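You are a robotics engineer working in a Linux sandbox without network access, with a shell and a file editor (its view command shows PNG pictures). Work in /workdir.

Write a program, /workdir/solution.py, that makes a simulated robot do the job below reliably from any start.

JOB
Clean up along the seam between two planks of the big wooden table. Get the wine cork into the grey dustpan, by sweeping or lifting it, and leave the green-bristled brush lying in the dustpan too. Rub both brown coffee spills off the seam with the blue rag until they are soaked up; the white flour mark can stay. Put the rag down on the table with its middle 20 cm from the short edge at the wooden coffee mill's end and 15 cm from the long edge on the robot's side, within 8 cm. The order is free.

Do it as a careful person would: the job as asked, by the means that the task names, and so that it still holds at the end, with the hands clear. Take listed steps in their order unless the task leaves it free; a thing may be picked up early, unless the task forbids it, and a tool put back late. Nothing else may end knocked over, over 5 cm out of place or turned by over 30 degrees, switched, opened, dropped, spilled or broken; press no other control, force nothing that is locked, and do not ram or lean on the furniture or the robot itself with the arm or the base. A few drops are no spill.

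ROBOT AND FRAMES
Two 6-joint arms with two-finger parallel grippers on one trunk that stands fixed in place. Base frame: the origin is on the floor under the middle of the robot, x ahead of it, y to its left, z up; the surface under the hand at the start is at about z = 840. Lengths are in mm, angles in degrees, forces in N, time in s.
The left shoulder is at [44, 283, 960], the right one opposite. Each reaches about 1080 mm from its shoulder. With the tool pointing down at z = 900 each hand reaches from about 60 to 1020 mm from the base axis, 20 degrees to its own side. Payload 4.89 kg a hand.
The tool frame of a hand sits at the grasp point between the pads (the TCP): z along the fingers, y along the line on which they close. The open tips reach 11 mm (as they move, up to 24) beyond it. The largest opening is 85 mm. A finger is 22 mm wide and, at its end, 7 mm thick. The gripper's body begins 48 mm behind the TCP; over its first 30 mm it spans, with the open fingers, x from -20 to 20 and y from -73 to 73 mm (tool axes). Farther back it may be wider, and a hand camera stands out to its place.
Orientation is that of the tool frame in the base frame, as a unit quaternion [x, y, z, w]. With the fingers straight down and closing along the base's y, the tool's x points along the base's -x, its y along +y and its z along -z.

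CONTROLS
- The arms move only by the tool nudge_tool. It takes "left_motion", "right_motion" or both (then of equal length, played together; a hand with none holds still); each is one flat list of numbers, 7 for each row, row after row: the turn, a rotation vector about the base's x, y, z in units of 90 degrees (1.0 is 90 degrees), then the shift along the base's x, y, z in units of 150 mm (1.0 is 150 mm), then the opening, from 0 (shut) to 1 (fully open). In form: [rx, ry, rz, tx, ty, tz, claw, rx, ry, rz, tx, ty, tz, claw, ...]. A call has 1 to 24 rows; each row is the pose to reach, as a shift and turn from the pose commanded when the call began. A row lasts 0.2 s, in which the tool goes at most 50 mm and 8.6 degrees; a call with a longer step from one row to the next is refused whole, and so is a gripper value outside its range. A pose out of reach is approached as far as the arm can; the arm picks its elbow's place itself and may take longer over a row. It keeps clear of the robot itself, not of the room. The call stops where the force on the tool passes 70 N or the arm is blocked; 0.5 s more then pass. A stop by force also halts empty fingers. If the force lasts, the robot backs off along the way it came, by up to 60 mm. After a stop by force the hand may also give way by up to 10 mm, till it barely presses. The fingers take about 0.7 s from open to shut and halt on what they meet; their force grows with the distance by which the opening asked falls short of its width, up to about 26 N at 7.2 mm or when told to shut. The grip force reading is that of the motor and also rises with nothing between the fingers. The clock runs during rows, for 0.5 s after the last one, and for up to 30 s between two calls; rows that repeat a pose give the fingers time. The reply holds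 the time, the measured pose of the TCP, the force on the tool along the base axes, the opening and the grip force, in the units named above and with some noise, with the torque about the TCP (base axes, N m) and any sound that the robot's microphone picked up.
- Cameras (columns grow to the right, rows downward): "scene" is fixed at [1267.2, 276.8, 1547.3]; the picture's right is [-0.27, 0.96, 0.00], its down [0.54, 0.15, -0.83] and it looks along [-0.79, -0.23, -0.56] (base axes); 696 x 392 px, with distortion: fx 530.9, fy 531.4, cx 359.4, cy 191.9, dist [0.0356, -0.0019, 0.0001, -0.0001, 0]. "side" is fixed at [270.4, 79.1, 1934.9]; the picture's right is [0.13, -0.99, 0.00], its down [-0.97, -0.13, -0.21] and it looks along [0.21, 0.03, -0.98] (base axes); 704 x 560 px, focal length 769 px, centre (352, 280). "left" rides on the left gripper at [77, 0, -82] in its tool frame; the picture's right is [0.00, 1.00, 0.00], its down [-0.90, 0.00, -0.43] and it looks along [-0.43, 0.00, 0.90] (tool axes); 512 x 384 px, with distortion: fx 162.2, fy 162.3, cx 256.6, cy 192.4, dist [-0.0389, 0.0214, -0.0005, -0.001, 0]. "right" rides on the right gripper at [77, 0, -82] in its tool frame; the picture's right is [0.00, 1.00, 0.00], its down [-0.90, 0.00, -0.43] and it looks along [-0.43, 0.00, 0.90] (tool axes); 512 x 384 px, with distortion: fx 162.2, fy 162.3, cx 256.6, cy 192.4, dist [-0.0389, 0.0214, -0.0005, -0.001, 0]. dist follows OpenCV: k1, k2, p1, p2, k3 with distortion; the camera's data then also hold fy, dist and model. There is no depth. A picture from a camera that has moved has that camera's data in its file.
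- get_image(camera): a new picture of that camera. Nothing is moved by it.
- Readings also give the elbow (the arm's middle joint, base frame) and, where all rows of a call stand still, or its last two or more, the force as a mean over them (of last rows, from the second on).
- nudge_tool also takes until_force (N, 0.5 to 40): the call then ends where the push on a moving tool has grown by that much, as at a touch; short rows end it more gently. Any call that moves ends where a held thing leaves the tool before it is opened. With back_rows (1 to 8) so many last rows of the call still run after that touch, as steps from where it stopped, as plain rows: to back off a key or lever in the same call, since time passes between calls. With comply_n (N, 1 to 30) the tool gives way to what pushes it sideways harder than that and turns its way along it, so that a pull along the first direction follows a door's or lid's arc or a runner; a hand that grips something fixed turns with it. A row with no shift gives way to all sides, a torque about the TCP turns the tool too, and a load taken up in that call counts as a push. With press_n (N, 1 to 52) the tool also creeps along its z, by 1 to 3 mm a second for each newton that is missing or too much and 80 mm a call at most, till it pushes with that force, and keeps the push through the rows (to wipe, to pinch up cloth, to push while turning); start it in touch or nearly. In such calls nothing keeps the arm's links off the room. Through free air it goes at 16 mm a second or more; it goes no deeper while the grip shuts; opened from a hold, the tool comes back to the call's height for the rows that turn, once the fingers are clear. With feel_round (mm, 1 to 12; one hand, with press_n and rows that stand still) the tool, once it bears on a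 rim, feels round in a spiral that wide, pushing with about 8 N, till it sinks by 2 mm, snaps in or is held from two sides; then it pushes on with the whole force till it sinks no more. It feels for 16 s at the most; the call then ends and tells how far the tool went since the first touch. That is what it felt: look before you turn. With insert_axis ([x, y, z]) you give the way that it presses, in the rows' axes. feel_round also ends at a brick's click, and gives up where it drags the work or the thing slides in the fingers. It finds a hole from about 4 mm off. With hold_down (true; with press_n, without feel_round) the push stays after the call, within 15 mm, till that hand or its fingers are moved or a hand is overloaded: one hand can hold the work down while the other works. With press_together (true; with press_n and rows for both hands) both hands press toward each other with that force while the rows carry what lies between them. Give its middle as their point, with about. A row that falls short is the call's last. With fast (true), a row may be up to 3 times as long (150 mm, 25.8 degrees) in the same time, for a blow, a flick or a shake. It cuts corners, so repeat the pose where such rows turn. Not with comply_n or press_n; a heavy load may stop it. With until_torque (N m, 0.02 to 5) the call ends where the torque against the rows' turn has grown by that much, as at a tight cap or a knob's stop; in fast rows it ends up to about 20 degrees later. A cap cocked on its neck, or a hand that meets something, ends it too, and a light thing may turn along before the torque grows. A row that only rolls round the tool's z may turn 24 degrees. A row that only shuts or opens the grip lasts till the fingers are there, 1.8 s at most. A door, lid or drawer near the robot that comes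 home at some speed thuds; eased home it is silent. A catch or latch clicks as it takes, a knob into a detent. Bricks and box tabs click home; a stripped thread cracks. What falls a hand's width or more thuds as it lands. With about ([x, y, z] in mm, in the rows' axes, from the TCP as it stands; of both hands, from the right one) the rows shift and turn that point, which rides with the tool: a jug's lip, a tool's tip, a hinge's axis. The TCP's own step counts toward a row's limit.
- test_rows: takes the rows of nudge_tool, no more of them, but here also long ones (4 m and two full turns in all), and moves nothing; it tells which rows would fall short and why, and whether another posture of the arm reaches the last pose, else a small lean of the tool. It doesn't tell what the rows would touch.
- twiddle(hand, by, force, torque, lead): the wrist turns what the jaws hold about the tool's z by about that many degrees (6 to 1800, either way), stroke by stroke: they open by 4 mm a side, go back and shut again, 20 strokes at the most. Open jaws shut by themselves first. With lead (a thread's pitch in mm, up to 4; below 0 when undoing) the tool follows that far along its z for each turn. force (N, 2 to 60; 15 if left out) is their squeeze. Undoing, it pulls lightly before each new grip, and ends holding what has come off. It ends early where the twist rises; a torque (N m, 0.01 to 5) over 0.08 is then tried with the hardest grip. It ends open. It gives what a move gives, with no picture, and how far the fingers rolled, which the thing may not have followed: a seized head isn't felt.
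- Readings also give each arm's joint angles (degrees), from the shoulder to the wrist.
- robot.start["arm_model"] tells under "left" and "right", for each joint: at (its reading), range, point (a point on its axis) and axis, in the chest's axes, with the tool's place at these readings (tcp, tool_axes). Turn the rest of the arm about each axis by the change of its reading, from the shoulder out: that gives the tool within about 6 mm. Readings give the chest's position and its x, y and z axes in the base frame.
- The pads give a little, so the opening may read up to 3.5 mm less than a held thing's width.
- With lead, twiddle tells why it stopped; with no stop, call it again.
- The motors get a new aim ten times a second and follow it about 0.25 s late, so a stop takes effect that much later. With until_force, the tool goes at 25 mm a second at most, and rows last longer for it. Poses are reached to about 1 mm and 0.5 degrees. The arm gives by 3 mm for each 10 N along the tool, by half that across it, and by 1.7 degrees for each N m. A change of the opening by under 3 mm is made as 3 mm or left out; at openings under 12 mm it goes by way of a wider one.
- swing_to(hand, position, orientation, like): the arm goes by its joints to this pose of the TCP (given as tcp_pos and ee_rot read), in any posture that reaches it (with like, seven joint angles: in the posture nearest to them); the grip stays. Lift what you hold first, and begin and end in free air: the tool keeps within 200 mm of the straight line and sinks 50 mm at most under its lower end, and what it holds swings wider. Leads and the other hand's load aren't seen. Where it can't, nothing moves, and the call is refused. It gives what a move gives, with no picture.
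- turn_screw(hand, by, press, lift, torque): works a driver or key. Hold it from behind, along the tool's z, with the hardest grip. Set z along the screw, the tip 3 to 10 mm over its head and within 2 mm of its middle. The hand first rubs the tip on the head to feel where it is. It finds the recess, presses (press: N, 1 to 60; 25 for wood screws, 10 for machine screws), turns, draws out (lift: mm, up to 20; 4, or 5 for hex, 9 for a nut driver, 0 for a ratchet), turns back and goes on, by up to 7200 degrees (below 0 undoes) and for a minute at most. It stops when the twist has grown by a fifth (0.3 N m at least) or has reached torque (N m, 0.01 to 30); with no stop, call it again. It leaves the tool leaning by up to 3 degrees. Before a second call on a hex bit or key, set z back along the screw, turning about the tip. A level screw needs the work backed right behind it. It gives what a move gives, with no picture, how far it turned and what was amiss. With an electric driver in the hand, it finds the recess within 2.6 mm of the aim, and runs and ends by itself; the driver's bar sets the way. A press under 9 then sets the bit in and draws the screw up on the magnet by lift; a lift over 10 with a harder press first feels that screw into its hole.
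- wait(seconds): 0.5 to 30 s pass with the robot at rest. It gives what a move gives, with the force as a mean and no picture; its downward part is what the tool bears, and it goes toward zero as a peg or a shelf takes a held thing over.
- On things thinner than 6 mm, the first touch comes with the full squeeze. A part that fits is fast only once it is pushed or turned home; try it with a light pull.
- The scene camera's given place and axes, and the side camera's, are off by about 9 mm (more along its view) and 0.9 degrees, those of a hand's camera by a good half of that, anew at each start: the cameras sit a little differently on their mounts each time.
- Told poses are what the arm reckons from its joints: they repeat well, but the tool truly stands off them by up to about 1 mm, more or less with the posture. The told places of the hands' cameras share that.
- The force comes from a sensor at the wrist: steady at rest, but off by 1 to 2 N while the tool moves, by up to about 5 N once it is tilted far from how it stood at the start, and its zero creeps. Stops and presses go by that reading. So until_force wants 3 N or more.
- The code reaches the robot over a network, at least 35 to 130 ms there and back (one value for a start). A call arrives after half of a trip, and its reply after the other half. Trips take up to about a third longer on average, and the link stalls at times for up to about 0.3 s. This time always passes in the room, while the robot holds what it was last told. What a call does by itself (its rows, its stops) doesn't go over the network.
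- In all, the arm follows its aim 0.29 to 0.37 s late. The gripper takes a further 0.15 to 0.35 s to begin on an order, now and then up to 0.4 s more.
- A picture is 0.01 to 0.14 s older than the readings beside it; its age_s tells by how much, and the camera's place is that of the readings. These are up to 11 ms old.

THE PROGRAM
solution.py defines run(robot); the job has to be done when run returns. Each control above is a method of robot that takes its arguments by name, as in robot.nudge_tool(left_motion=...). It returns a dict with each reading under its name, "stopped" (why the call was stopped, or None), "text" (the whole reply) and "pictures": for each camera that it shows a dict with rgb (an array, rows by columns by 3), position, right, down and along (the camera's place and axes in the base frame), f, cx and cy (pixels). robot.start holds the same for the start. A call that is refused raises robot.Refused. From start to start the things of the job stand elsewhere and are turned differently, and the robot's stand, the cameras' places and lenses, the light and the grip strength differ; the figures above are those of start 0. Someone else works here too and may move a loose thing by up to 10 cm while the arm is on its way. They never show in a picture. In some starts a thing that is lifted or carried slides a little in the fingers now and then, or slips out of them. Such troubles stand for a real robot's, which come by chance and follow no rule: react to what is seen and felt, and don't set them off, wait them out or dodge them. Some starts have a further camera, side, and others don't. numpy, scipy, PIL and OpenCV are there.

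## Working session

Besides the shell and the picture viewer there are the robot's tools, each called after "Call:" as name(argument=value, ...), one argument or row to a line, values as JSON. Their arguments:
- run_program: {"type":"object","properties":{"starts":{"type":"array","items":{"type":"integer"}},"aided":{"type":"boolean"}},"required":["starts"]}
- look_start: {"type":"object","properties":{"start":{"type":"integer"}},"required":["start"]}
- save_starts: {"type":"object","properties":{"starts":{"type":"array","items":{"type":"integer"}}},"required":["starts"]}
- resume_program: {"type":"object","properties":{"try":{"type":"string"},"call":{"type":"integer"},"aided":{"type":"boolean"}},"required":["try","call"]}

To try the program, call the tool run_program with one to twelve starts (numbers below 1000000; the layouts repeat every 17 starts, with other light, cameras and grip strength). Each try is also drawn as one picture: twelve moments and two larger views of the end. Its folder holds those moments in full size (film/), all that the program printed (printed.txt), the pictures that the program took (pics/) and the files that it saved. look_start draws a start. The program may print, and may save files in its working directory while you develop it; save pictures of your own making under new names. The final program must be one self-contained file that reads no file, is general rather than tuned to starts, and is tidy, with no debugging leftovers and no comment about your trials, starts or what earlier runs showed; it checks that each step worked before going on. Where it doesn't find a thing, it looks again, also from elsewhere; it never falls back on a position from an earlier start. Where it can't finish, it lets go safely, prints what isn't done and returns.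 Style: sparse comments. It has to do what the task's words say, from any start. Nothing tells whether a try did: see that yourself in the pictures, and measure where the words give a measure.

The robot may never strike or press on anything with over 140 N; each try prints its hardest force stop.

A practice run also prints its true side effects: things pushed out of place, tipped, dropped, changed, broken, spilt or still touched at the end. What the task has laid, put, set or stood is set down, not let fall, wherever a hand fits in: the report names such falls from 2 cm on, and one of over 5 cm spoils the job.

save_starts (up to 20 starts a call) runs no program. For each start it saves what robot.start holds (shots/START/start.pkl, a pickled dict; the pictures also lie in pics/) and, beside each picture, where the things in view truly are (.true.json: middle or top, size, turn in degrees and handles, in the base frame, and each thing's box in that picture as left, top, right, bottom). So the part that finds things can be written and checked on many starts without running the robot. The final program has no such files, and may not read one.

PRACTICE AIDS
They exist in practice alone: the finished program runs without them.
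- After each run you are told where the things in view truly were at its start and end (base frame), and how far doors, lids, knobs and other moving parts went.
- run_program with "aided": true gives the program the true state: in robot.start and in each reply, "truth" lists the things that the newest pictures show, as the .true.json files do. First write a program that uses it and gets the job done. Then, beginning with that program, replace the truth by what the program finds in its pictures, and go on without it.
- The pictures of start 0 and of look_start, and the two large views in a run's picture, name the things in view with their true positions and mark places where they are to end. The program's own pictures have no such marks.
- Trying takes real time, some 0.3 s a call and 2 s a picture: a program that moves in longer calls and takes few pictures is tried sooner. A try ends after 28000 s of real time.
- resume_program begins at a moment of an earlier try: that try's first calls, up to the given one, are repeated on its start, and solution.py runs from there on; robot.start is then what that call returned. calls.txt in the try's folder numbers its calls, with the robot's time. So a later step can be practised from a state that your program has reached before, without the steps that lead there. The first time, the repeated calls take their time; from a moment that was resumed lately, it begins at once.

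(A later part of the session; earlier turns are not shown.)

View /workdir/dev/o.png

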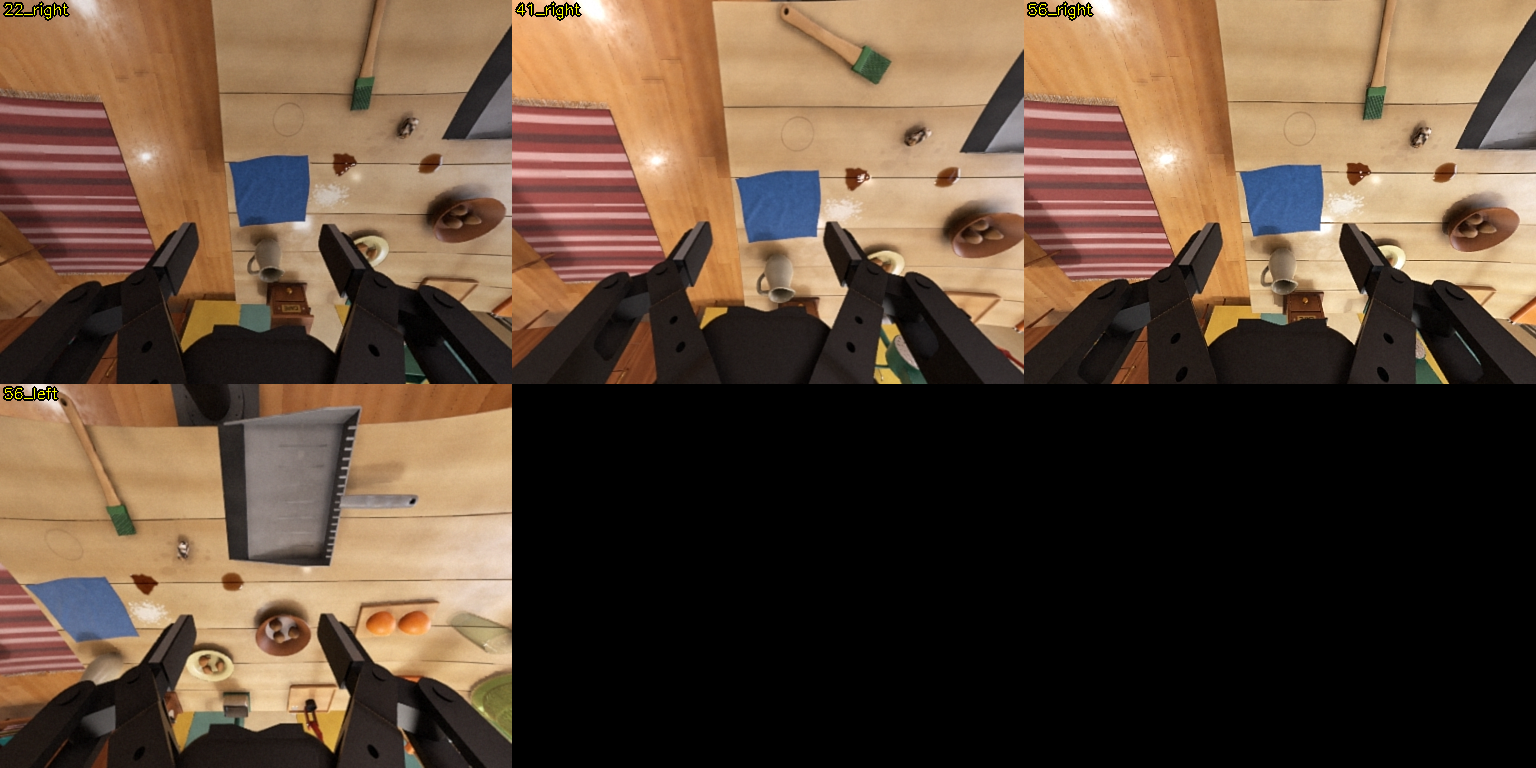

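```bash
cd /workdir; cat dev/build.sh; wc -l dev/p_*.py solution.py; cat dev/p_head.py dev/p_arm.py
```

```text
#!/bin/bash
cd /workdir/dev
if [ "$1" = final ]; then cat p_head.py p_vision.py p_arm.py p_job.py | grep -v '#DEBUG' > ../solution.py
else cat p_head.py p_debug.py p_vision.py p_arm.py p_job.py > ../solution.py; fi
python -m py_compile ../solution.py && wc -l ../solution.py
  143 dev/p_arm.py
   23 dev/p_debug.py
   39 dev/p_head.py
  331 dev/p_job.py
  165 dev/p_job0.py
   15 dev/p_truth.py
  347 dev/p_vision.py
  883 solution.py
 1946 total
"""Cork and brush into the dustpan, coffee rubbed off the seam, rag put down.

Poses on the table are (x, y, yaw) in the base frame, in mm and degrees.
"""
from contextlib import suppress
from itertools import islice

import cv2
import numpy as np
from scipy.spatial.transform import Rotation

TABLE = 840.0


def unit(angle):
    return np.array([np.cos(np.radians(angle)), np.sin(np.radians(angle))])


def wrap(angle, period=360.0):
    return (angle + period / 2) % period - period / 2


def to_base(pose, points):
    points = np.asarray(points, float)
    return pose[:2] + points[..., :1] * unit(pose[2]) + points[..., 1:2] * unit(pose[2] + 90)


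def to_local(pose, points):
    offset = np.asarray(points, float)[..., :2] - pose[:2]
    return np.stack([offset @ unit(pose[2]), offset @ unit(pose[2] + 90)], -1)


def apart(a, b):
    return float(np.hypot(a[0] - b[0], a[1] - b[1]))


def grid(a, b):
    return np.stack(np.meshgrid(a, b, indexing='ij'), -1).reshape(-1, 2).astype(float)


# ---------------------------------------------------------------- arms

class Trouble(Exception):
    """A move did not end as planned."""


def tip_length(width):
    """How far the fingertips reach beyond the TCP at this opening."""
    return np.sqrt(57.2 ** 2 - (width / 2 - 5) ** 2) - 32.2


class Arm:
    """One hand, kept pointing down; it leans outward only to gain reach."""
    SIDE_STEP, WRIST, HAND, STRETCH = 133.0, 100.0, 242.0, 800.0

    def __init__(self, robot, side, readings):
        self.robot, self.side, self.readings = robot, side, readings
        self.sign = 1 if side == 'left' else -1
        self.mount = np.add(robot.start['chest position'], robot.start['arm_model'][side]['point'][0])
        self.opening = min(self.width, 85.0)

    def read(self, name):
        return self.readings[f'{self.side}_{name}']

    @property
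    def pos(self):
        return np.array(self.read('tcp_pos'), float)

    @property
    def width(self):
        return self.read('grip_width')

    @property
    def turned(self):
        return Rotation.from_quat(self.read('ee_rot'))

    @property
    def holding(self):
        return self.opening == 0 and self.width > 1

    @property
    def yaw(self):
        """Turn about the vertical, not wrapped; the camera lies toward yaw + 180."""
        joints = self.read('joint angles')
        rough = self.sign * (joints[6] - joints[0])
        x, y, _, _ = self.read('ee_rot')
        return rough + wrap(-2 * np.degrees(np.arctan2(x, y)) - rough)

    @property
    def grasp(self):
        """The pose of a thing that lies between the fingers and points toward the camera."""
        return np.append(self.pos[:2], self.yaw + 180)

    def plane(self, pos):
        """Heading of the arm's plane, and the distance along it, for a TCP place."""
        dx, dy = pos[0] - self.mount[0], pos[1] - self.mount[1]
        out = np.sqrt(max(dx * dx + dy * dy - self.SIDE_STEP ** 2, 1.0))
        return np.degrees(np.arctan2(dy, dx) + self.sign * np.arctan2(self.SIDE_STEP, out)), out

    def lean(self, pos):
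        tilt = np.radians(np.arange(0, 40, 0.25))
        out = self.plane(pos)[1] - self.WRIST * np.cos(tilt) - self.HAND * np.sin(tilt)
        up = pos[2] - self.mount[2] + self.HAND * np.cos(tilt) - self.WRIST * np.sin(tilt)
        fits = np.flatnonzero(np.hypot(out, up) <= self.STRETCH)
        return float(np.degrees(tilt[fits[0]])) if len(fits) else 40.0

    def attitude(self, pos, yaw, lean=None):
        lean = self.lean(pos) if lean is None else lean
        tilt = Rotation.from_rotvec(np.append(unit(self.plane(pos)[0] - 90) * lean, 0), degrees=True)
        return tilt * Rotation.from_euler('z', yaw, degrees=True) * Rotation.from_quat([0, 1, 0, 0])

    def turn_for(self, pos, yaw, period=360):
        """The turn that the wrist allows there which comes closest to yaw, give or take that period."""
        heading, wanted = self.plane(pos)[0], yaw + period * np.arange(-5, 6)
        allowed = np.clip(wanted, heading - 172, heading + 172)
        return allowed[np.argmin(30 * abs(wanted - allowed) + abs(allowed - self.yaw))]

    def play(self, poses, **options):
        start, turned, rows = self.pos, self.turned, []
        for pos, attitude in poses:
            turn = (attitude * turned.inv()).as_rotvec(degrees=True)
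            rows += [*(turn / 90), *((pos - start) / 150), self.opening / 85]
        reply = self.robot.nudge_tool(**{f'{self.side}_motion': [float(v) for v in rows]}, **options)
        self.readings.update(reply)
        debug_move(self, reply, options)  #DEBUG
        stopped = reply['stopped']
        if stopped and not ('until_force' in options and 'as was asked' in stopped):
            raise Trouble(stopped)
        return bool(stopped)

    def move(self, pos, yaw=None, step=40.0):
        pos = np.array(pos, float)
        yaw = self.yaw if yaw is None else yaw
        while True:
            start, first = self.pos, self.yaw
            turn = abs(yaw - first) + abs(self.lean(pos) - self.lean(start))
            count = int(max(np.linalg.norm(pos - start) / step, turn / 6.5)) + 1
            shares = list(np.arange(1, count + 1) / count)
            if count > 1:
                shares = [0.4 / count] + [s - 0.5 / count for s in shares[1:]] + [1.0]
                shares.insert(1, 0.9 / count)
            poses, last = [], self.turned
            for share in shares:
                at = start + (pos - start) * share
                attitude = self.attitude(at, first + (yaw - first) * share)
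                way = attitude * last.inv()
                parts = int(np.degrees(way.magnitude()) / 8) + 1
                poses += [(at, way ** (k / parts) * last) for k in range(1, parts + 1)]
                last = attitude
            self.play(poses[:22])
            if len(poses) <= 22:
                break
        if np.linalg.norm(self.pos - pos) > 15:
            raise Trouble(f'the {self.side} hand fell short')

    def rise(self, height):
        if self.pos[2] < TABLE + height - 3:
            self.move([*self.pos[:2], TABLE + height])

    def grip(self, opening, rows=2, **options):
        self.opening = opening
        self.play([(self.pos, self.turned)] * rows, **options)

    def touch(self, lowest):
        """Go down till something is felt; tells whether it was."""
        start, attitude = self.pos, self.turned
        depth = max(start[2] - lowest, 1.0)
        count = int(min(depth / 3 + 1, 24))
        return self.play([(start - [0, 0, depth * k / count], attitude) for k in range(1, count + 1)], until_force=4)

    def let_go(self):
        """Set down whatever is held, where the hand is."""
        if self.holding:
            self.touch(TABLE + 12)
            self.grip(min(self.width + 35, 85))
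        self.rise(150)

    def park(self):
        place = [470, self.sign * 580, TABLE + 340]
        if apart(self.pos, place) > 20:
            self.rise(200)
            self.move(place, 0)
```

```bash
cd /workdir; cat dev/p_job.py; cat dev/p_debug.py
```

```text
# ---------------------------------------------------------------- the job

FINDERS = {'cork': find_cork, 'brush': find_brush, 'pan': find_pan, 'rag': find_rag, 'corner': find_corner}
SYMMETRY = {'cork': 180, 'brush': 360}
# Discs (along, across, radius) that cover a thing.
BODIES = {'cork': np.array([[a, 0, 11] for a in (-12, 0, 12)], float),
          'brush': np.array([[a, 0, 10] for a in range(-95, 41, 15)] + [[a, b, 7] for a in (50, 73, 97) for b in (-11, 11)], float)}
# Poses in the pan, in its own frame; the brush fits only aslant.
SPOTS = {'cork': np.array([[155, -48, 0], [155, 48, 0], [155, -70, 0], [155, 70, 0]], float),
         'brush': np.array([[110, 0, turn] for turn in (55, 125, -55, -125)], float)}
# From the table's near corner at the coffee mill's end, which is the end to the robot's right.
RAG_GOAL = (150, 200)
LOOKOUTS = [(570, 40, 340), (540, -160, 320), (700, 100, 300), (520, 280, 340)]
GRIP_HEIGHT, CARRY_LIFT = 26.5, 32


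def in_pan(name, pose, pan):
    along, across = to_local(pan, to_base(pose, BODIES[name][:, :2])).T
    return along.min() > 22 and along.max() < 215 and abs(across).max() < 118


def rub_path(spill, pan):
    """Close strokes over a spill, both ways, that keep off the pan."""
    low, high = spill.min(0) - 8, spill.max(0) + 8
    xs, ys = (np.linspace(a, b, int((b - a) / 13) + 2) for a, b in zip(low, high))
    path = [(x, y) for k, x in enumerate(xs) for y in ys[::(-1) ** k]]
    path += [(x, y) for k, y in enumerate(ys) for x in xs[::(-1) ** k]]
    path = np.array(path + path[::-1])
    if pan is not None:
        along, across = to_local(pan, path).T
        path = path[(along < -20) | (along > 230) | (abs(across) > 140)]
    return path


class Job:
    def __init__(self, robot):
        self.robot, self.readings = robot, dict(robot.start)
        self.left, self.right = (Arm(robot, side, self.readings) for side in ('left', 'right'))
        self.woods, self.places = {}, {}
        self.spills, self.wiped = [], []
        self.lost = self.blocked = 0

    # ---- looking

    def look(self, camera):
        arm = {'left': self.left, 'right': self.right}.get(camera)
        reply = self.robot.get_image(camera=camera)
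        debug_look(reply, camera, self)  #DEBUG
        view = View(reply['pictures'][camera], self.woods.get(camera), arm and (arm.pos, arm.turned, arm.width))
        self.woods.setdefault(camera, view.wood)
        return view

    def make_room(self, arm):
        (self.right if arm is self.left else self.left).park()

    def survey(self, arm, names):
        """Pictures from one place after another; the named things are noted as they turn up."""
        self.make_room(arm)
        fixed = [camera for camera in ('scene', 'side') if camera in self.robot.start['pictures']]
        first = self.lost % len(LOOKOUTS)
        for lookout in LOOKOUTS[first:] + LOOKOUTS[:first] + fixed:
            if lookout not in fixed:
                x, y, height = lookout
                arm.rise(200)
                arm.opening = 0
                arm.move([x, arm.sign * y, TABLE + height], 0)
            view = self.look(lookout if lookout in fixed else arm.side)
            for name in names:
                if self.places.get(name) is None:
                    self.places[name] = FINDERS[name](view)
                    dbg('survey', name, self.places[name])  #DEBUG
            yield view

    def locate(self, arm, *needed, also=()):
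        views = self.survey(arm, needed + also)
        while missing := [name for name in needed if self.places.get(name) is None]:
            if next(views, None) is None:
                raise Trouble(f"cannot see the {' or the '.join(missing)}")

    def follow(self, name, view):
        """Find a thing again where it was; tells how much it has moved."""
        before, seen = self.places[name], FINDERS[name](view, self.places[name])
        self.places[name] = seen
        dbg('follow', name, seen)  #DEBUG
        if seen is None:
            self.lost += 1
            raise Trouble(f'the {name} is not where it was')
        return apart(seen, before) + abs(wrap(seen[2] - before[2], 180))

    def hover(self, arm, name, height):
        """Bring the hand over a thing, with the camera on the side it points to."""
        pose = self.places[name]
        arm.rise(height)
        arm.move([*pose[:2], TABLE + height], arm.turn_for(pose, pose[2] + 180, SYMMETRY[name]) if name in SYMMETRY else 0)

    def close_in(self, arm, name, *heights):
        """Look at a thing from each height in turn, and begin again whenever it has moved."""
        for _ in range(5):
            for height in heights:
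                self.hover(arm, name, height)
                view = self.look(arm.side)
                if self.follow(name, view) > 20 + height / 10:
                    break
            else:
                return view
        raise Trouble(f'the {name} does not lie still')

    # ---- cork and brush

    def stow(self, name):
        self.locate(self.left, 'pan', name, also=('cork', 'brush'))
        stops = [[*self.places[name][:2], TABLE + 60], [*to_base(self.places['pan'], [155, 0]), TABLE + 60]]
        arm = min(self.left, self.right, key=lambda arm: max(2, *map(arm.lean, stops)))
        self.make_room(arm)
        arm.rise(150)
        arm.opening = 40 if self.blocked % 2 else 55
        self.follow('pan', self.close_in(arm, name, 150))
        if in_pan(name, self.places[name], self.places['pan']):
            return True
        self.pick(arm, name)
        try:
            self.put(arm, name)
        finally:
            self.places[name] = arm.grasp
        return False

    def pick(self, arm, name):
        self.hover(arm, name, 62)
        if self.follow(name, self.look(arm.side)) > 25:
            self.close_in(arm, name, 150, 62)
        self.hover(arm, name, 34)
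        ground = arm.pos[2] - tip_length(arm.width) if arm.touch(TABLE + 12) else TABLE
        dbg('ground', ground)  #DEBUG
        if ground > TABLE + 7:
            self.blocked += 1
            raise Trouble(f'the fingers do not get down beside the {name}')
        if name == 'brush' and self.follow(name, self.look(arm.side)) > 22:
            raise Trouble('the brush has moved')
        arm.move([*arm.pos[:2], ground + GRIP_HEIGHT])
        arm.grip(0)
        if not 12 < arm.width < 29:
            arm.grip(55)
            raise Trouble(f'no good grip on the {name}')
        arm.move(arm.pos + [0, 0, CARRY_LIFT], step=15)

    def choose_spot(self, arm, name):
        """A pose in the pan that is clear of the other thing and takes little turning."""
        pan, other = self.places['pan'], 'brush' if name == 'cork' else 'cork'

        def cost(spot):
            wanted = pan[2] + spot[2] + 180
            yaw = arm.turn_for(to_base(pan, spot[:2]), wanted, SYMMETRY[name])
            gap = np.inf
            if self.places.get(other) is not None:
                mine = np.vstack([BODIES[name], [[0, -20, 14], [0, 20, 14]]])
                theirs = to_local(spot, to_local(pan, to_base(self.places[other], BODIES[other][:, :2])))
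                gap = np.min(np.linalg.norm(mine[:, None, :2] - theirs, axis=-1) - mine[:, 2:] - BODIES[other][:, 2])
            return 50 * (abs(wrap(yaw - wanted, SYMMETRY[name])) - min(gap, 15)) + abs(yaw - arm.yaw) + abs(spot[1])

        return min(SPOTS[name], key=cost)

    def put(self, arm, name):
        """Carry the thing low, in through the pan's mouth, and set it down."""
        spot, height, slide = self.choose_spot(arm, name), arm.pos[2], 0.0
        along, across = to_local(self.places['pan'], arm.pos)
        if along > -20:
            arm.rise(105)
            height = TABLE + 105
        dbg('spot', spot, height)  #DEBUG

        def aim(along):
            pan = self.places['pan']
            place = to_base(pan, [along, spot[1]]) - slide * unit(pan[2] + spot[2])
            return [*place, height], arm.turn_for(place, pan[2] + spot[2] + 180, SYMMETRY[name])

        for along in (-70, spot[0]):
            for _ in range(3):
                arm.move(*aim(along), step=25)
                view = self.look(arm.side)
                self.follow('pan', view)
                if name == 'brush':
                    held = find_brush(view, arm.grasp, height - TABLE - GRIP_HEIGHT)
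                    slide = slide if held is None else np.clip(to_local(arm.grasp, held)[0], -40, 40)
                    dbg('slide', slide, held)  #DEBUG
                if apart(aim(along)[0], arm.pos) < (25 if along < 0 else 12):
                    break
        if not arm.holding:
            raise Trouble(f'the {name} has slipped out')
        arm.touch(TABLE + 20)
        arm.grip(38)
        arm.rise(150)

    # ---- spills and rag

    def looks_at(self, spill):
        """Close pictures of a spill from several sides, past whatever hangs from the hand."""
        self.right.rise(200)
        for turn in (-60, -95, -130):
            self.right.move([*(spill.mean(0) - [0, 150]), TABLE + 200], turn)
            yield self.look('right')

    def seek_spills(self):
        for view in self.survey(self.right, ('rag', 'corner')):
            for hint in find_spills(view):
                if all(apart(hint.mean(0), known.mean(0)) > 70 for known in self.spills + self.wiped):
                    closer = (spill for near in self.looks_at(hint) for spill in find_spills(near)
                              if apart(spill.mean(0), hint.mean(0)) < 60)
                    self.spills += islice(closer, 1)
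                    dbg('spill', hint.mean(0), [(s.mean(0), np.ptp(s, axis=0)) for s in self.spills])  #DEBUG
            if len(self.spills + self.wiped) >= 2:
                break
        if not self.spills:
            raise Trouble('cannot see a spill')

    def pinch_rag(self):
        arm = self.right
        self.locate(arm, 'rag')
        arm.rise(200)
        arm.opening = 68
        self.close_in(arm, 'rag', 220)
        middle = self.places['rag']
        self.hover(arm, 'rag', 110)
        # From so near the fingers hide part of the rag: this look only tells whether it has moved.
        if self.follow('rag', self.look('right')) > 35:
            self.close_in(arm, 'rag', 220)
            middle = self.places['rag']
        self.places['rag'] = None
        arm.move([*middle[:2], TABLE + 50])
        arm.touch(TABLE + 5)
        arm.grip(0, rows=6, press_n=8)
        arm.rise(200)
        if not arm.holding:
            raise Trouble('the rag did not come up')

    def lower_rag(self, place):
        arm = self.right
        arm.move([*place, TABLE + 200], 0)
        arm.move([*place, TABLE + 55])
        if not arm.touch(TABLE + 15) or not arm.holding:
            raise Trouble('the rag is not under the fingers')

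    def rub(self, spill):
        arm, path = self.right, rub_path(spill, self.places.get('pan'))
        if not len(path):
            raise Trouble('the dustpan is in the way')
        self.lower_rag(path[np.argmin(np.linalg.norm(path - spill.mean(0), axis=1))])
        rows = [arm.pos[:2]]
        for point in path:
            count = int(apart(point, rows[-1]) / 16) + 1
            rows += list(np.linspace(rows[-1], point, count + 1)[1:])
        for first in range(1, len(rows), 24):
            places = [np.append(point, arm.pos[2]) for point in rows[first:first + 24]]
            arm.play([(place, arm.attitude(place, 0)) for place in places], press_n=10)
            if not arm.holding:
                raise Trouble('the rag has slipped out')

    def wipe(self):
        self.make_room(self.right)
        if not self.spills:
            self.seek_spills()
        self.locate(self.right, 'corner')
        if not self.right.holding:
            self.pinch_rag()
        self.rub(self.spills[0])
        areas = (stain_area(view, self.spills[0], self.places['corner']) for view in self.looks_at(self.spills[0]))
        left = next((area for area in areas if area is not None), np.inf)
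        dbg('stain', left)  #DEBUG
        (self.wiped if left < 50 else self.spills).append(self.spills.pop(0))
        return len(self.wiped) >= 2 and not self.spills

    def lay_rag(self):
        arm = self.right
        self.make_room(arm)
        self.locate(arm, 'corner')
        if not arm.holding:
            self.locate(arm, 'rag')
            corner = find_corner(self.close_in(arm, 'rag', 260))
            dbg('corner', corner)  #DEBUG
            if corner is not None:
                self.places['corner'] = corner
            if apart(self.places['rag'], to_base(self.places['corner'], RAG_GOAL)) < 40:
                return True
            self.pinch_rag()
        goal = to_base(self.places['corner'], RAG_GOAL)
        self.lower_rag(goal)
        arm.move(arm.pos + [0, 0, 5])
        arm.grip(60)
        arm.rise(260)
        self.places['rag'] = np.append(goal, 0)
        return False

    # ---- keeping at it

    def persist(self, step, *arguments):
        """Repeat a step till it sees its work done; otherwise tell what went wrong."""
        reason, self.lost, self.blocked = 'it does not look done', 0, 0
        for _ in range(10):
            try:
                if step(*arguments):
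                    return None
            except (Trouble, self.robot.Refused) as trouble:
                reason = str(trouble)
                dbg('TROUBLE', reason)  #DEBUG
                print('TROUBLE', reason[:90])  #DEBUG
                self.safely(Arm.let_go)
        return reason

    def safely(self, action):
        for arm in (self.left, self.right):
            with suppress(Trouble, self.robot.Refused):
                action(arm)


def run(robot):
    job, faults = Job(robot), {}
    try:
        for name in ('cork', 'brush'):
            faults[f'{name} into the dustpan'] = job.persist(job.stow, name)
        faults['spills rubbed off'] = job.persist(job.wipe)
        faults['rag put down'] = job.persist(job.lay_rag)
        # The rag has passed close by the pan, so look into it afresh.
        job.places.update(pan=None, cork=None, brush=None)
        for name in ('cork', 'brush'):
            faults[f'{name} into the dustpan'] = job.persist(job.stow, name)
    finally:
        job.safely(Arm.let_go)
        job.safely(Arm.park)
    for step, reason in faults.items():
        print(f'Not done: {step} ({reason})' if reason else f'Done: {step}')
import pickle  #DEBUG
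import sys
NPIC = [0]
np.set_printoptions(precision=1, suppress=True)
def dbg(*a):
    with open('log.txt', 'a') as f: f.write(' '.join(str(x) for x in a) + '\n')
def debug_score(*a):
    dbg('    score', *[x if isinstance(x, str) else np.round(np.array(x, float), 3).tolist() for x in a])
def debug_move(arm, reply, options):
    dbg(f"  t={reply['time']:.1f} {arm.side[0]} {arm.read('tcp_pos')} yaw={arm.yaw:.0f} F={arm.read('wrist_force')} w={arm.width} {options or ''} {(reply['stopped'] or '')[:110]}")
    extra = [l for l in reply['text'].splitlines() if 'sound' in l or 'hear' in l or 'thud' in l]
    if extra: dbg('   SOUND', extra)
def debug_look(reply, camera, job):
    NPIC[0] += 1
    f, names = sys._getframe(2), []
    while f.f_code.co_name not in ('persist', 'run'):
        names.append(f.f_code.co_name); last = f; f = f.f_back
    tag = str(last.f_locals.get('name', '')) + '-'.join(n.replace('_', '') for n in names[:1])
    pic = dict(reply['pictures'][camera])
    pic['rgb'] = cv2.imencode('.png', pic['rgb'])[1]
    keep = {k: v for k, v in job.readings.items() if k not in ('pictures', 'text', 'truth')}
    pickle.dump(dict(pic=pic, truth=reply.get('truth'), tag=tag, camera=camera, readings=keep, places=dict(job.places), spills=list(job.spills)), open(f'v{NPIC[0]:03d}_{tag}.pkl', 'wb'))
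    dbg(f'  look {NPIC[0]} {tag}', [(t['name'][-5:], t['centre'], t.get('yaw'), t.get('tilt')) for t in reply.get('truth') or [] if t['name'] in ('cork', 'dustpan', 'pastry brush', 'blue rag')])
```

```bash
cd /workdir; cat dev/p_vision.py
```

```text
# ---------------------------------------------------------------- pictures

def ramp(value, zero, one):
    return np.clip((value - zero) / (one - zero), 0, 1)


def at_height(points, height):
    return np.concatenate([points, np.full_like(points[..., :1], TABLE + height)], -1)


class View:
    """A picture as logs of brightness, green/red and blue/red, relative to the table's wood."""

    def __init__(self, picture, wood=None, hand=None):
        self.picture, self.eye = picture, np.array(picture['position'], float)
        rgb = cv2.GaussianBlur(np.asarray(picture['rgb'], np.float32), (0, 0), 0.6) + 4
        self.colour = np.log(np.dstack([rgb.mean(2), rgb[..., 1] / rgb[..., 0], rgb[..., 2] / rgb[..., 0]]))
        self.free = np.ones(rgb.shape[:2], np.uint8)
        if hand is not None:
            self.hide_gripper(*hand)
        self.wood = self.measure_wood(wood)
        self.colour -= self.wood

    def project(self, points):
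        cam, ray = self.picture, np.asarray(points, float) - self.eye
        depth = np.maximum(ray @ cam['along'], 1e-3)
        x, y = np.clip(ray @ cam['right'] / depth, -4, 4), np.clip(ray @ cam['down'] / depth, -4, 4)
        k1, k2, p1, p2, k3 = cam['dist'] if cam.get('dist') is not None else np.zeros(5)
        r2 = x * x + y * y
        scale = np.maximum(1 + r2 * (k1 + r2 * (k2 + r2 * k3)), 0.5)
        u = cam['cx'] + cam['f'] * (x * scale + 2 * p1 * x * y + p2 * (r2 + 2 * x * x))
        v = cam['cy'] + cam.get('fy', cam['f']) * (y * scale + 2 * p2 * x * y + p1 * (r2 + 2 * y * y))
        return np.clip(np.stack([u, v], -1), -3000, 3000).astype(np.float32)

    def sample(self, image, points):
        pixels = self.project(points)
        values = cv2.remap(image, pixels.reshape(len(pixels), -1, 2), None, cv2.INTER_LINEAR)
        return values.reshape(pixels.shape[:-1] + image.shape[2:])

    def hide_gripper(self, pos, attitude, width):
        inner, tip = width / 2, tip_length(width)
        slices = [(11, inner, inner + 8, tip), (13, inner, inner + 16, tip - 36),
                  (20, inner, inner + 36, tip - 48), (20, 0, 75, -70)]
        for side in (-1, 1):
            for pair in zip(slices, slices[1:]):
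                corners = [(x, side * y, z) for half, *ys, z in pair for x in (-half, half) for y in ys]
                outline = self.project(pos + attitude.apply(corners)).astype(np.int32)
                cv2.fillConvexPoly(self.free, cv2.convexHull(outline), 0)
        self.free[int(self.picture['cy'] + 0.62 * self.picture['f']):] = 0
        self.free = cv2.erode(self.free, cv2.getStructuringElement(cv2.MORPH_ELLIPSE, (23, 23)))

    def measure_wood(self, before):
        points = at_height(grid(np.arange(400, 900, 8), np.arange(-330, 400, 8)), 0)
        colours = self.sample(self.colour, points)[self.sample(self.free, points) > 0]
        if before is None:
            warm = colours[(colours[:, 0] > 4.3) & (colours[:, 1] < -0.05) & (colours[:, 2] < -0.27)]
            before = np.median(warm, 0) if len(warm) > 60 else np.array([5.0, -0.22, -0.53])
        wood = colours[(abs(colours - before) < [0.6, 0.07, 0.16]).all(1)]
        return (np.median(wood, 0) if len(wood) > 60 else before).astype(np.float32)


class Chart:
    """A square of the level plane at some height above the table, seen from straight above."""

    def __init__(self, view, middle, half, cell, height=0.0):
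        steps = np.arange(-half, half + cell / 2, cell)
        self.cell = cell
        self.xy = np.stack(np.meshgrid(middle[0] + steps, middle[1] + steps, indexing='ij'), -1)
        points = at_height(self.xy, height)
        self.free = view.sample(view.free, points) > 0
        self.colour = view.sample(view.colour, points) * self.free[..., None]
        self.light, self.green, self.blue = np.moveaxis(self.colour, -1, 0)

    def match(self, layers, angles):
        """Best (score, pose) for each angle; a layer is (evidence, points of the thing, weights)."""
        found = []
        for angle in angles:
            total = 0
            for evidence, points, weights in layers:
                cells = np.round(to_base(np.array([0, 0, angle]), points) / self.cell).astype(int)
                size = abs(cells).max()
                kernel = np.zeros((2 * size + 1,) * 2, np.float32)
                np.add.at(kernel, tuple((cells + size).T), weights)
                total = total + cv2.filter2D(np.float32(evidence), -1, kernel, borderType=cv2.BORDER_CONSTANT)
            best = np.unravel_index(np.argmax(total), total.shape)
            found.append((float(total[best]), np.append(self.xy[best], angle)))
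        return sorted(found, key=lambda item: -item[0])

    def blobs(self, mask, most=12):
        count, labels = cv2.connectedComponents(np.uint8(mask))
        sizes = np.bincount(labels.ravel())
        return [labels == k for k in sorted(range(1, count), key=lambda k: -sizes[k])[:most]]

    def blur(self, image, radius):
        return cv2.GaussianBlur(np.float32(image), (0, 0), radius / self.cell)

    def mottle(self, image, radius):
        """How much the image varies in its calmest direction; edges and seams give none."""
        dx, dy = np.gradient(image, self.cell)
        xx, yy, xy = (self.blur(product, radius) for product in (dx * dx, dy * dy, dx * dy))
        return np.sqrt(np.maximum((xx + yy) / 2 - np.hypot((xx - yy) / 2, xy), 0))

    def disc(self, radius):
        return cv2.getStructuringElement(cv2.MORPH_ELLIPSE, (2 * max(round(radius / self.cell), 1) + 1,) * 2)


def climb(score, pose, steps):
    """Improve a pose by ever smaller steps in x, y and yaw."""
    moves = np.array(np.meshgrid(*[(0, -1, 1)] * 3)).reshape(3, -1).T * np.array(steps, float)
    for scale in (1, 0.5, 0.25, 0.125):
        for _ in range(12):
            scores = score(pose + moves * scale)
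            best = int(np.argmax(scores))
            pose = pose + moves[best] * scale
            if best == 0:
                break
    return float(scores[best]), pose


def placed(poses, points):
    """Points (along, across, height) of a thing at each of several poses."""
    cos, sin = unit(poses[:, 2:3])
    x = poses[:, 0:1] + points[:, 0] * cos - points[:, 1] * sin
    y = poses[:, 1:2] + points[:, 0] * sin + points[:, 1] * cos
    return np.stack([x, y, np.broadcast_to(TABLE + points[:, 2], x.shape)], -1)


def raised(points, height):
    return np.column_stack([points, np.broadcast_to(height, len(points))])


def greenness(green, blue):
    return ramp(green, 0.2, 0.32) * ramp(green - blue, -0.25, -0.1)


def blueness(green, blue):
    return ramp(blue, 0.62, 0.82) * ramp(green, 0.22, 0.32) * ramp(blue - green, 0.3, 0.45)


def greyness(green, blue):
    return ramp(blue, 0.15, 0.33) * (1 - greenness(green, blue)) * (1 - blueness(green, blue))


# ---------------------------------------------------------------- finding things

WORK_MIDDLE, WORK_HALF = (620, 0), 520

# The brush points from its middle toward the bristles.
BRUSH_HEAD = grid(np.arange(45, 102, 4), np.arange(-16, 17, 4))
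BRUSH_RIM = np.vstack([grid(np.arange(45, 102, 4), [-25, -21, 21, 25]), grid([36, 40, 106, 110], np.arange(-16, 17, 4))])
BRUSH_HANDLE = np.arange(-88, 37, 4.0)


def find_brush(view, near=None, lift=0.0):
    """With a lift, the brush is in the hand, so high above the table and pointing about as in near."""
    light, green, blue = np.moveaxis(view.colour, -1, 0)
    bristles = greenness(green, blue) * ramp(light, 0.1, -0.1) * view.free
    tint = -(green + 0.5 * blue)
    flank = 14 + 5 * ramp(BRUSH_HANDLE, -20, 40)
    strips = np.array([[(a, b, 9 + lift) for a, b in zip(BRUSH_HANDLE, across)]
                       for across in (0 * flank - 4, 0 * flank + 4, -flank, flank)]).reshape(-1, 3)

    def head(poses):
        return (view.sample(bristles, placed(poses, raised(BRUSH_HEAD, 8 + lift))).mean(1)
                - view.sample(bristles, placed(poses, raised(BRUSH_RIM, 8 + lift))).mean(1))

    def handle(poses):
        points = placed(poses, strips)
        tints = view.sample(tint, points).reshape(len(poses), 4, -1)
        free = view.sample(view.free, points).reshape(len(poses), 4, -1).all(1)
        ridge = tints[:, :2].mean(1) - tints[:, 2:].max(1)
        return (np.clip(ridge / 0.1, -0.3, 1) * free).mean(1)

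    def from_head(poses):
        return np.column_stack([poses[:, :2] - 73 * unit(poses[:, 2]).T, poses[:, 2]])

    def score(poses):
        as_before = 0 if near is None else 0.04 * np.cos(np.radians(poses[:, 2] - near[2]))
        return head(from_head(poses)) + 0.5 * handle(from_head(poses)) + as_before

    chart = Chart(view, *((WORK_MIDDLE, WORK_HALF) if near is None else (near, 230)), 3, 8 + lift)
    mask = cv2.morphologyEx(np.uint8(view.sample(bristles, at_height(chart.xy, 8 + lift)) > 0.5),
                            cv2.MORPH_CLOSE, chart.disc(5))
    fits = []
    for blob in chart.blobs(mask):
        if 900 < blob.sum() * chart.cell ** 2 < 5500:
            angles = near[2] + np.arange(-60, 61, 3) if lift else range(0, 360, 3)
            poses = np.array([[*chart.xy[blob].mean(0), angle] for angle in angles])
            fits.append(climb(score, poses[np.argmax(score(poses))], (3, 3, 2)))
    best, pose = max(fits, key=lambda fit: fit[0], default=(0, None))
    debug_score('brush', best)  #DEBUG
    return from_head(pose[None])[0] if best > 0.55 else None


def find_cork(view, near=None):
    """The cork is a small mottled blob, greyer than wood and warmer than the pan, on a plain ground."""
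    middle, half, cell = (WORK_MIDDLE, WORK_HALF, 2.0) if near is None else (near, 160, 1.25)
    chart = Chart(view, middle, half, cell, 11)
    tone = chart.blue - 0.25 * chart.light  # shadows leave this unchanged
    ground = cv2.medianBlur(np.uint8(np.clip(tone * 100 + 100, 0, 255)), 2 * round(36 / cell) + 1) / 100 - 1
    odd = ramp(abs(tone - ground), 0.05, 0.14) * chart.free
    corky = cv2.morphologyEx(np.float32(odd * ramp(tone, 0.02, 0.1) * ramp(tone, 0.5, 0.4)), cv2.MORPH_CLOSE, chart.disc(3))
    mottle = chart.mottle(chart.blur(chart.light, 1.5), 7)
    promise = chart.blur(corky, 7) * ramp(mottle, 0.005, 0.025)
    found = []
    while promise.max() > 0.4 and len(found) < 12:
        peak = np.unravel_index(np.argmax(promise), promise.shape)
        distance = np.linalg.norm(chart.xy - chart.xy[peak], axis=-1)
        core, ring = distance < 14, (distance > 30) & (distance < 42)
        dark, bright = np.percentile(chart.light[core], [8, 92])
        plain = np.where(chart.free, abs(tone - ground[peak]) < 0.1 + 0.15 * ground[peak], 0.4)[ring].mean()
        fits = (chart.free[core].all() and dark < -0.3 and bright > -0.2 and bright - dark > 0.45
                and 0.09 < np.median(tone[core]) < 0.4 and -0.07 < np.median(chart.green[core]) < 0.11
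                and np.median(chart.green[ring]) > -0.07)
        found.append((fits * promise[peak] * plain * min(mottle[peak] / 0.04, 1) ** 0.5, peak, distance))
        promise[distance < 30] = 0
    best, peak, distance = max(found, key=lambda item: item[0], default=(0, None, None))
    debug_score('cork', best)  #DEBUG
    if best < 0.42:
        return None
    fine = chart.mottle(chart.light, 2.5) * cv2.erode(np.uint8(chart.free), chart.disc(6)) * (chart.green < 0.2)
    body = cv2.morphologyEx(np.uint8(corky * (distance < 34) > 0.5), cv2.MORPH_OPEN, chart.disc(4)) | (distance < 6)
    body = max(chart.blobs(body), key=lambda blob: blob[peak])
    speckled = ramp(fine / (np.percentile(fine[distance < 15], 70) + 1e-6), 0.2, 0.6) * cv2.dilate(np.uint8(body), chart.disc(14))
    weights = ((speckled + 0.3 * body) * (distance < 34)).ravel()
    points = chart.xy.reshape(-1, 2)
    centre = np.average(points, 0, weights)
    # A slanting view stretches a round body.
    slant = (centre - view.eye[:2]) / (view.eye[2] - TABLE - 11)
    axis = np.linalg.eigh(np.cov(points.T, aweights=weights) - 37 * np.outer(slant, slant))[1][:, 1]
    return np.append(centre, np.degrees(np.arctan2(axis[1], axis[0])))


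# The dustpan points from the middle of its lip's edge toward the handle.
def pan_half_width(along):
    return 121.5 - 0.015 * along


def pan_wall_height(along):
    return 52 * ramp(along, 10, 170)


def pan_outline(outward):
    """Points along the pan's outline, at its foot and at its rim."""
    along, across = np.arange(8, 195, 8.0), np.arange(-104, 105, 8.0)
    sides = [np.column_stack([along, s * (pan_half_width(along) + outward)]) for s in (-1, 1)]
    points = np.vstack(sides + [grid([-outward], across), grid([208 + outward], across[abs(across) > 25])])
    return raised(points, 0), raised(points, pan_wall_height(points[:, 0]))


PAN_LIP = raised(grid([8, 22, 34, 41], np.arange(-112, 113, 16)), 2)
PAN_FLOOR = raised(grid([49, 56, 80, 120, 170], np.arange(-98, 99, 14)), 3)
PAN_INNER, PAN_OUTER = ([np.vstack(level) for level in zip(*(pan_outline(s * d) for d in (3, 9, 16)))] for s in (-1, 1))


def find_pan(view, near=None):
    """Near a known pose, a picture that shows too little of that place leaves the pose as it is."""
    light, green, blue = np.moveaxis(view.colour, -1, 0)
    grey = greyness(green, blue)
    grey = np.maximum(grey, ramp(light, -1.0, -1.4) * ramp(blue, -0.1, 0.1))
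    sure = view.free * ramp(light, 0.4, 0.15) * (1 - np.maximum(greenness(green, blue), blueness(green, blue)))
    dark = ramp(light, -0.55, -0.85)
    body, lip, floor = (np.float32((2 * e - 1) * sure) for e in (grey, grey * dark, grey * (1 - dark)))

    def votes(poses):
        inner = np.minimum(*(view.sample(body, placed(poses, p)) for p in PAN_INNER))
        outer = np.minimum(*(view.sample(body, placed(poses, p)) for p in PAN_OUTER))
        return np.hstack([inner, -outer, 2 * view.sample(lip, placed(poses, PAN_LIP)),
                          view.sample(floor, placed(poses, PAN_FLOOR))])

    if near is None:
        chart = Chart(view, WORK_MIDDLE, WORK_HALF + 100, 8)
        maps = [view.sample(e, at_height(chart.xy, 0)) for e in (lip, floor, -body)]
        shapes = PAN_LIP[:, :2], PAN_FLOOR[:, :2], grid([-30, -12], np.arange(-112, 113, 16))
        starts = [pose for _, pose in chart.match([(m, s, 1 / len(s)) for m, s in zip(maps, shapes)], range(0, 360, 6))[:4]]
        fits = [climb(lambda poses: votes(poses).mean(1), pose, (6, 6, 3)) for pose in starts]
    else:
        fits = [climb(lambda poses: votes(poses).mean(1) - (((poses - near) / [150, 150, 50]) ** 2).sum(1), near, (6, 6, 2))]
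    pose = max(fits, key=lambda fit: fit[0])[1]
    cast = votes(pose[None])[0]
    share, agreement = abs(cast).mean(), cast.sum() / max(abs(cast).sum(), 1)
    debug_score('pan', share, agreement)  #DEBUG
    if near is not None and share < 0.15:
        return near
    return pose if agreement > 0.6 and (near is not None or share > 0.6) else None


def find_corner(view):
    """The table's near right corner, where paler wood meets the floor; its yaw points along the short edge."""
    _, green, blue = np.moveaxis(view.colour, -1, 0)
    wood = np.float32(np.clip((green + 0.1) / 0.05, -1, 1) * ramp(blue, 0.35, 0.2) * view.free)
    band = grid(np.arange(5, 320, 5), np.arange(5, 36, 5))
    inner, outer = (band, band[:, ::-1]), (band * [1, -1], band[:, ::-1] * [-1, 1])
    chart = Chart(view, (450, -300), 600, 5)
    seen = view.sample(wood, at_height(chart.xy, 0))
    pose = chart.match([(seen, np.vstack(inner), 1), (seen, np.vstack(outer), -1)], range(-24, 25, 2))[0][1]
    on, off, visible = (view.sample(image, at_height(to_base(pose, bands), 0)).mean(1)
                        for image, bands in ((wood, inner), (wood, outer), (view.free, outer)))
    debug_score('corner', min(on - off), [*on, *off, *visible])  #DEBUG
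    return pose if min(on - off) > 0.75 and off[1] < -0.3 and min(visible) > 0.6 else None


def find_rag(view, near=None):
    chart = Chart(view, *((WORK_MIDDLE, WORK_HALF) if near is None else (near, 260)), 3, 5)
    mask = np.uint8((blueness(chart.green, chart.blue) > 0.5) & (chart.light < 0.1) & (chart.light > -1.6))
    mask = cv2.morphologyEx(cv2.morphologyEx(mask, cv2.MORPH_CLOSE, chart.disc(9)), cv2.MORPH_OPEN, chart.disc(6))
    for blob in chart.blobs(mask):
        if 3000 < blob.sum() * chart.cell ** 2 < 65000 and np.median(chart.blue[blob]) > 0.85:
            return np.append(chart.xy[blob].mean(0), 0)
    return None


def find_spills(view):
    """Coffee-coloured patches with bare wood around them, each as the points that it covers."""
    chart = Chart(view, WORK_MIDDLE, WORK_HALF, 2)
    brown = np.uint8((chart.green < -0.2) & (chart.blue < -0.45) & (chart.light < -0.3))
    wood = (abs(chart.green - 0.05) < 0.15) & (chart.blue > -0.25) & (chart.light > -0.45)
    brown = cv2.morphologyEx(cv2.morphologyEx(brown, cv2.MORPH_CLOSE, chart.disc(4)), cv2.MORPH_OPEN, chart.disc(4))
    spills = []
    for blob in chart.blobs(brown, 30):
        light, green, blue = np.median(chart.colour[blob], 0)
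        if 400 < blob.sum() * chart.cell ** 2 < 9000 and green < -0.31 and 1.8 < blue / green < 2.8 and 1.5 < light / green < 2.5:
            inner, outer = (cv2.dilate(np.uint8(blob), chart.disc(r)) > 0 for r in (8, 24))
            around = outer & ~inner
            debug_score('spill', chart.xy[blob].mean(0), blob.sum() * 4, light, green, blue, (wood & chart.free)[around].mean())  #DEBUG
            if (wood & chart.free)[around].mean() > 0.6 and np.median(chart.light[around]) > -0.2:
                spills.append(chart.xy[blob])
    return spills


def stain_area(view, spill, corner):
    """How many square mm around a spill are browner than their plank; None if the place is hidden."""
    middle = spill.mean(0)
    reach = np.linalg.norm(spill - middle, axis=1).max() + 10
    across, along = np.arange(-reach, reach, 1.5), np.arange(-reach - 50, reach + 50, 1.5)
    offsets = grid(across, along).reshape(len(across), len(along), 2)
    points = at_height(to_base(np.append(middle, corner[2]), offsets), 0)
    light, green, blue = np.moveaxis(view.sample(view.colour, points), -1, 0)
    free = (view.sample(view.free, points) > 0) & (blueness(green, blue) < 0.1)
    within = np.linalg.norm(offsets, axis=-1) < reach
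    if free[within].mean() < 0.95:
        return None
    tone = cv2.GaussianBlur(blue - 0.25 * light, (0, 0), 1.5)
    plank = np.ma.median(np.ma.array(tone, mask=~free | (abs(tone) > 0.18)), 1).filled(0)
    debug_score('stain', np.percentile((tone - plank[:, None])[within & free], [0, 1, 10, 50]), free[within].mean())  #DEBUG
    return np.sum((tone < plank[:, None] - 0.06) & within & free) * 1.5 ** 2
```

```bash
cd /workdir; dev/build.sh; nproc
```

```text
883 ../solution.py
2
```

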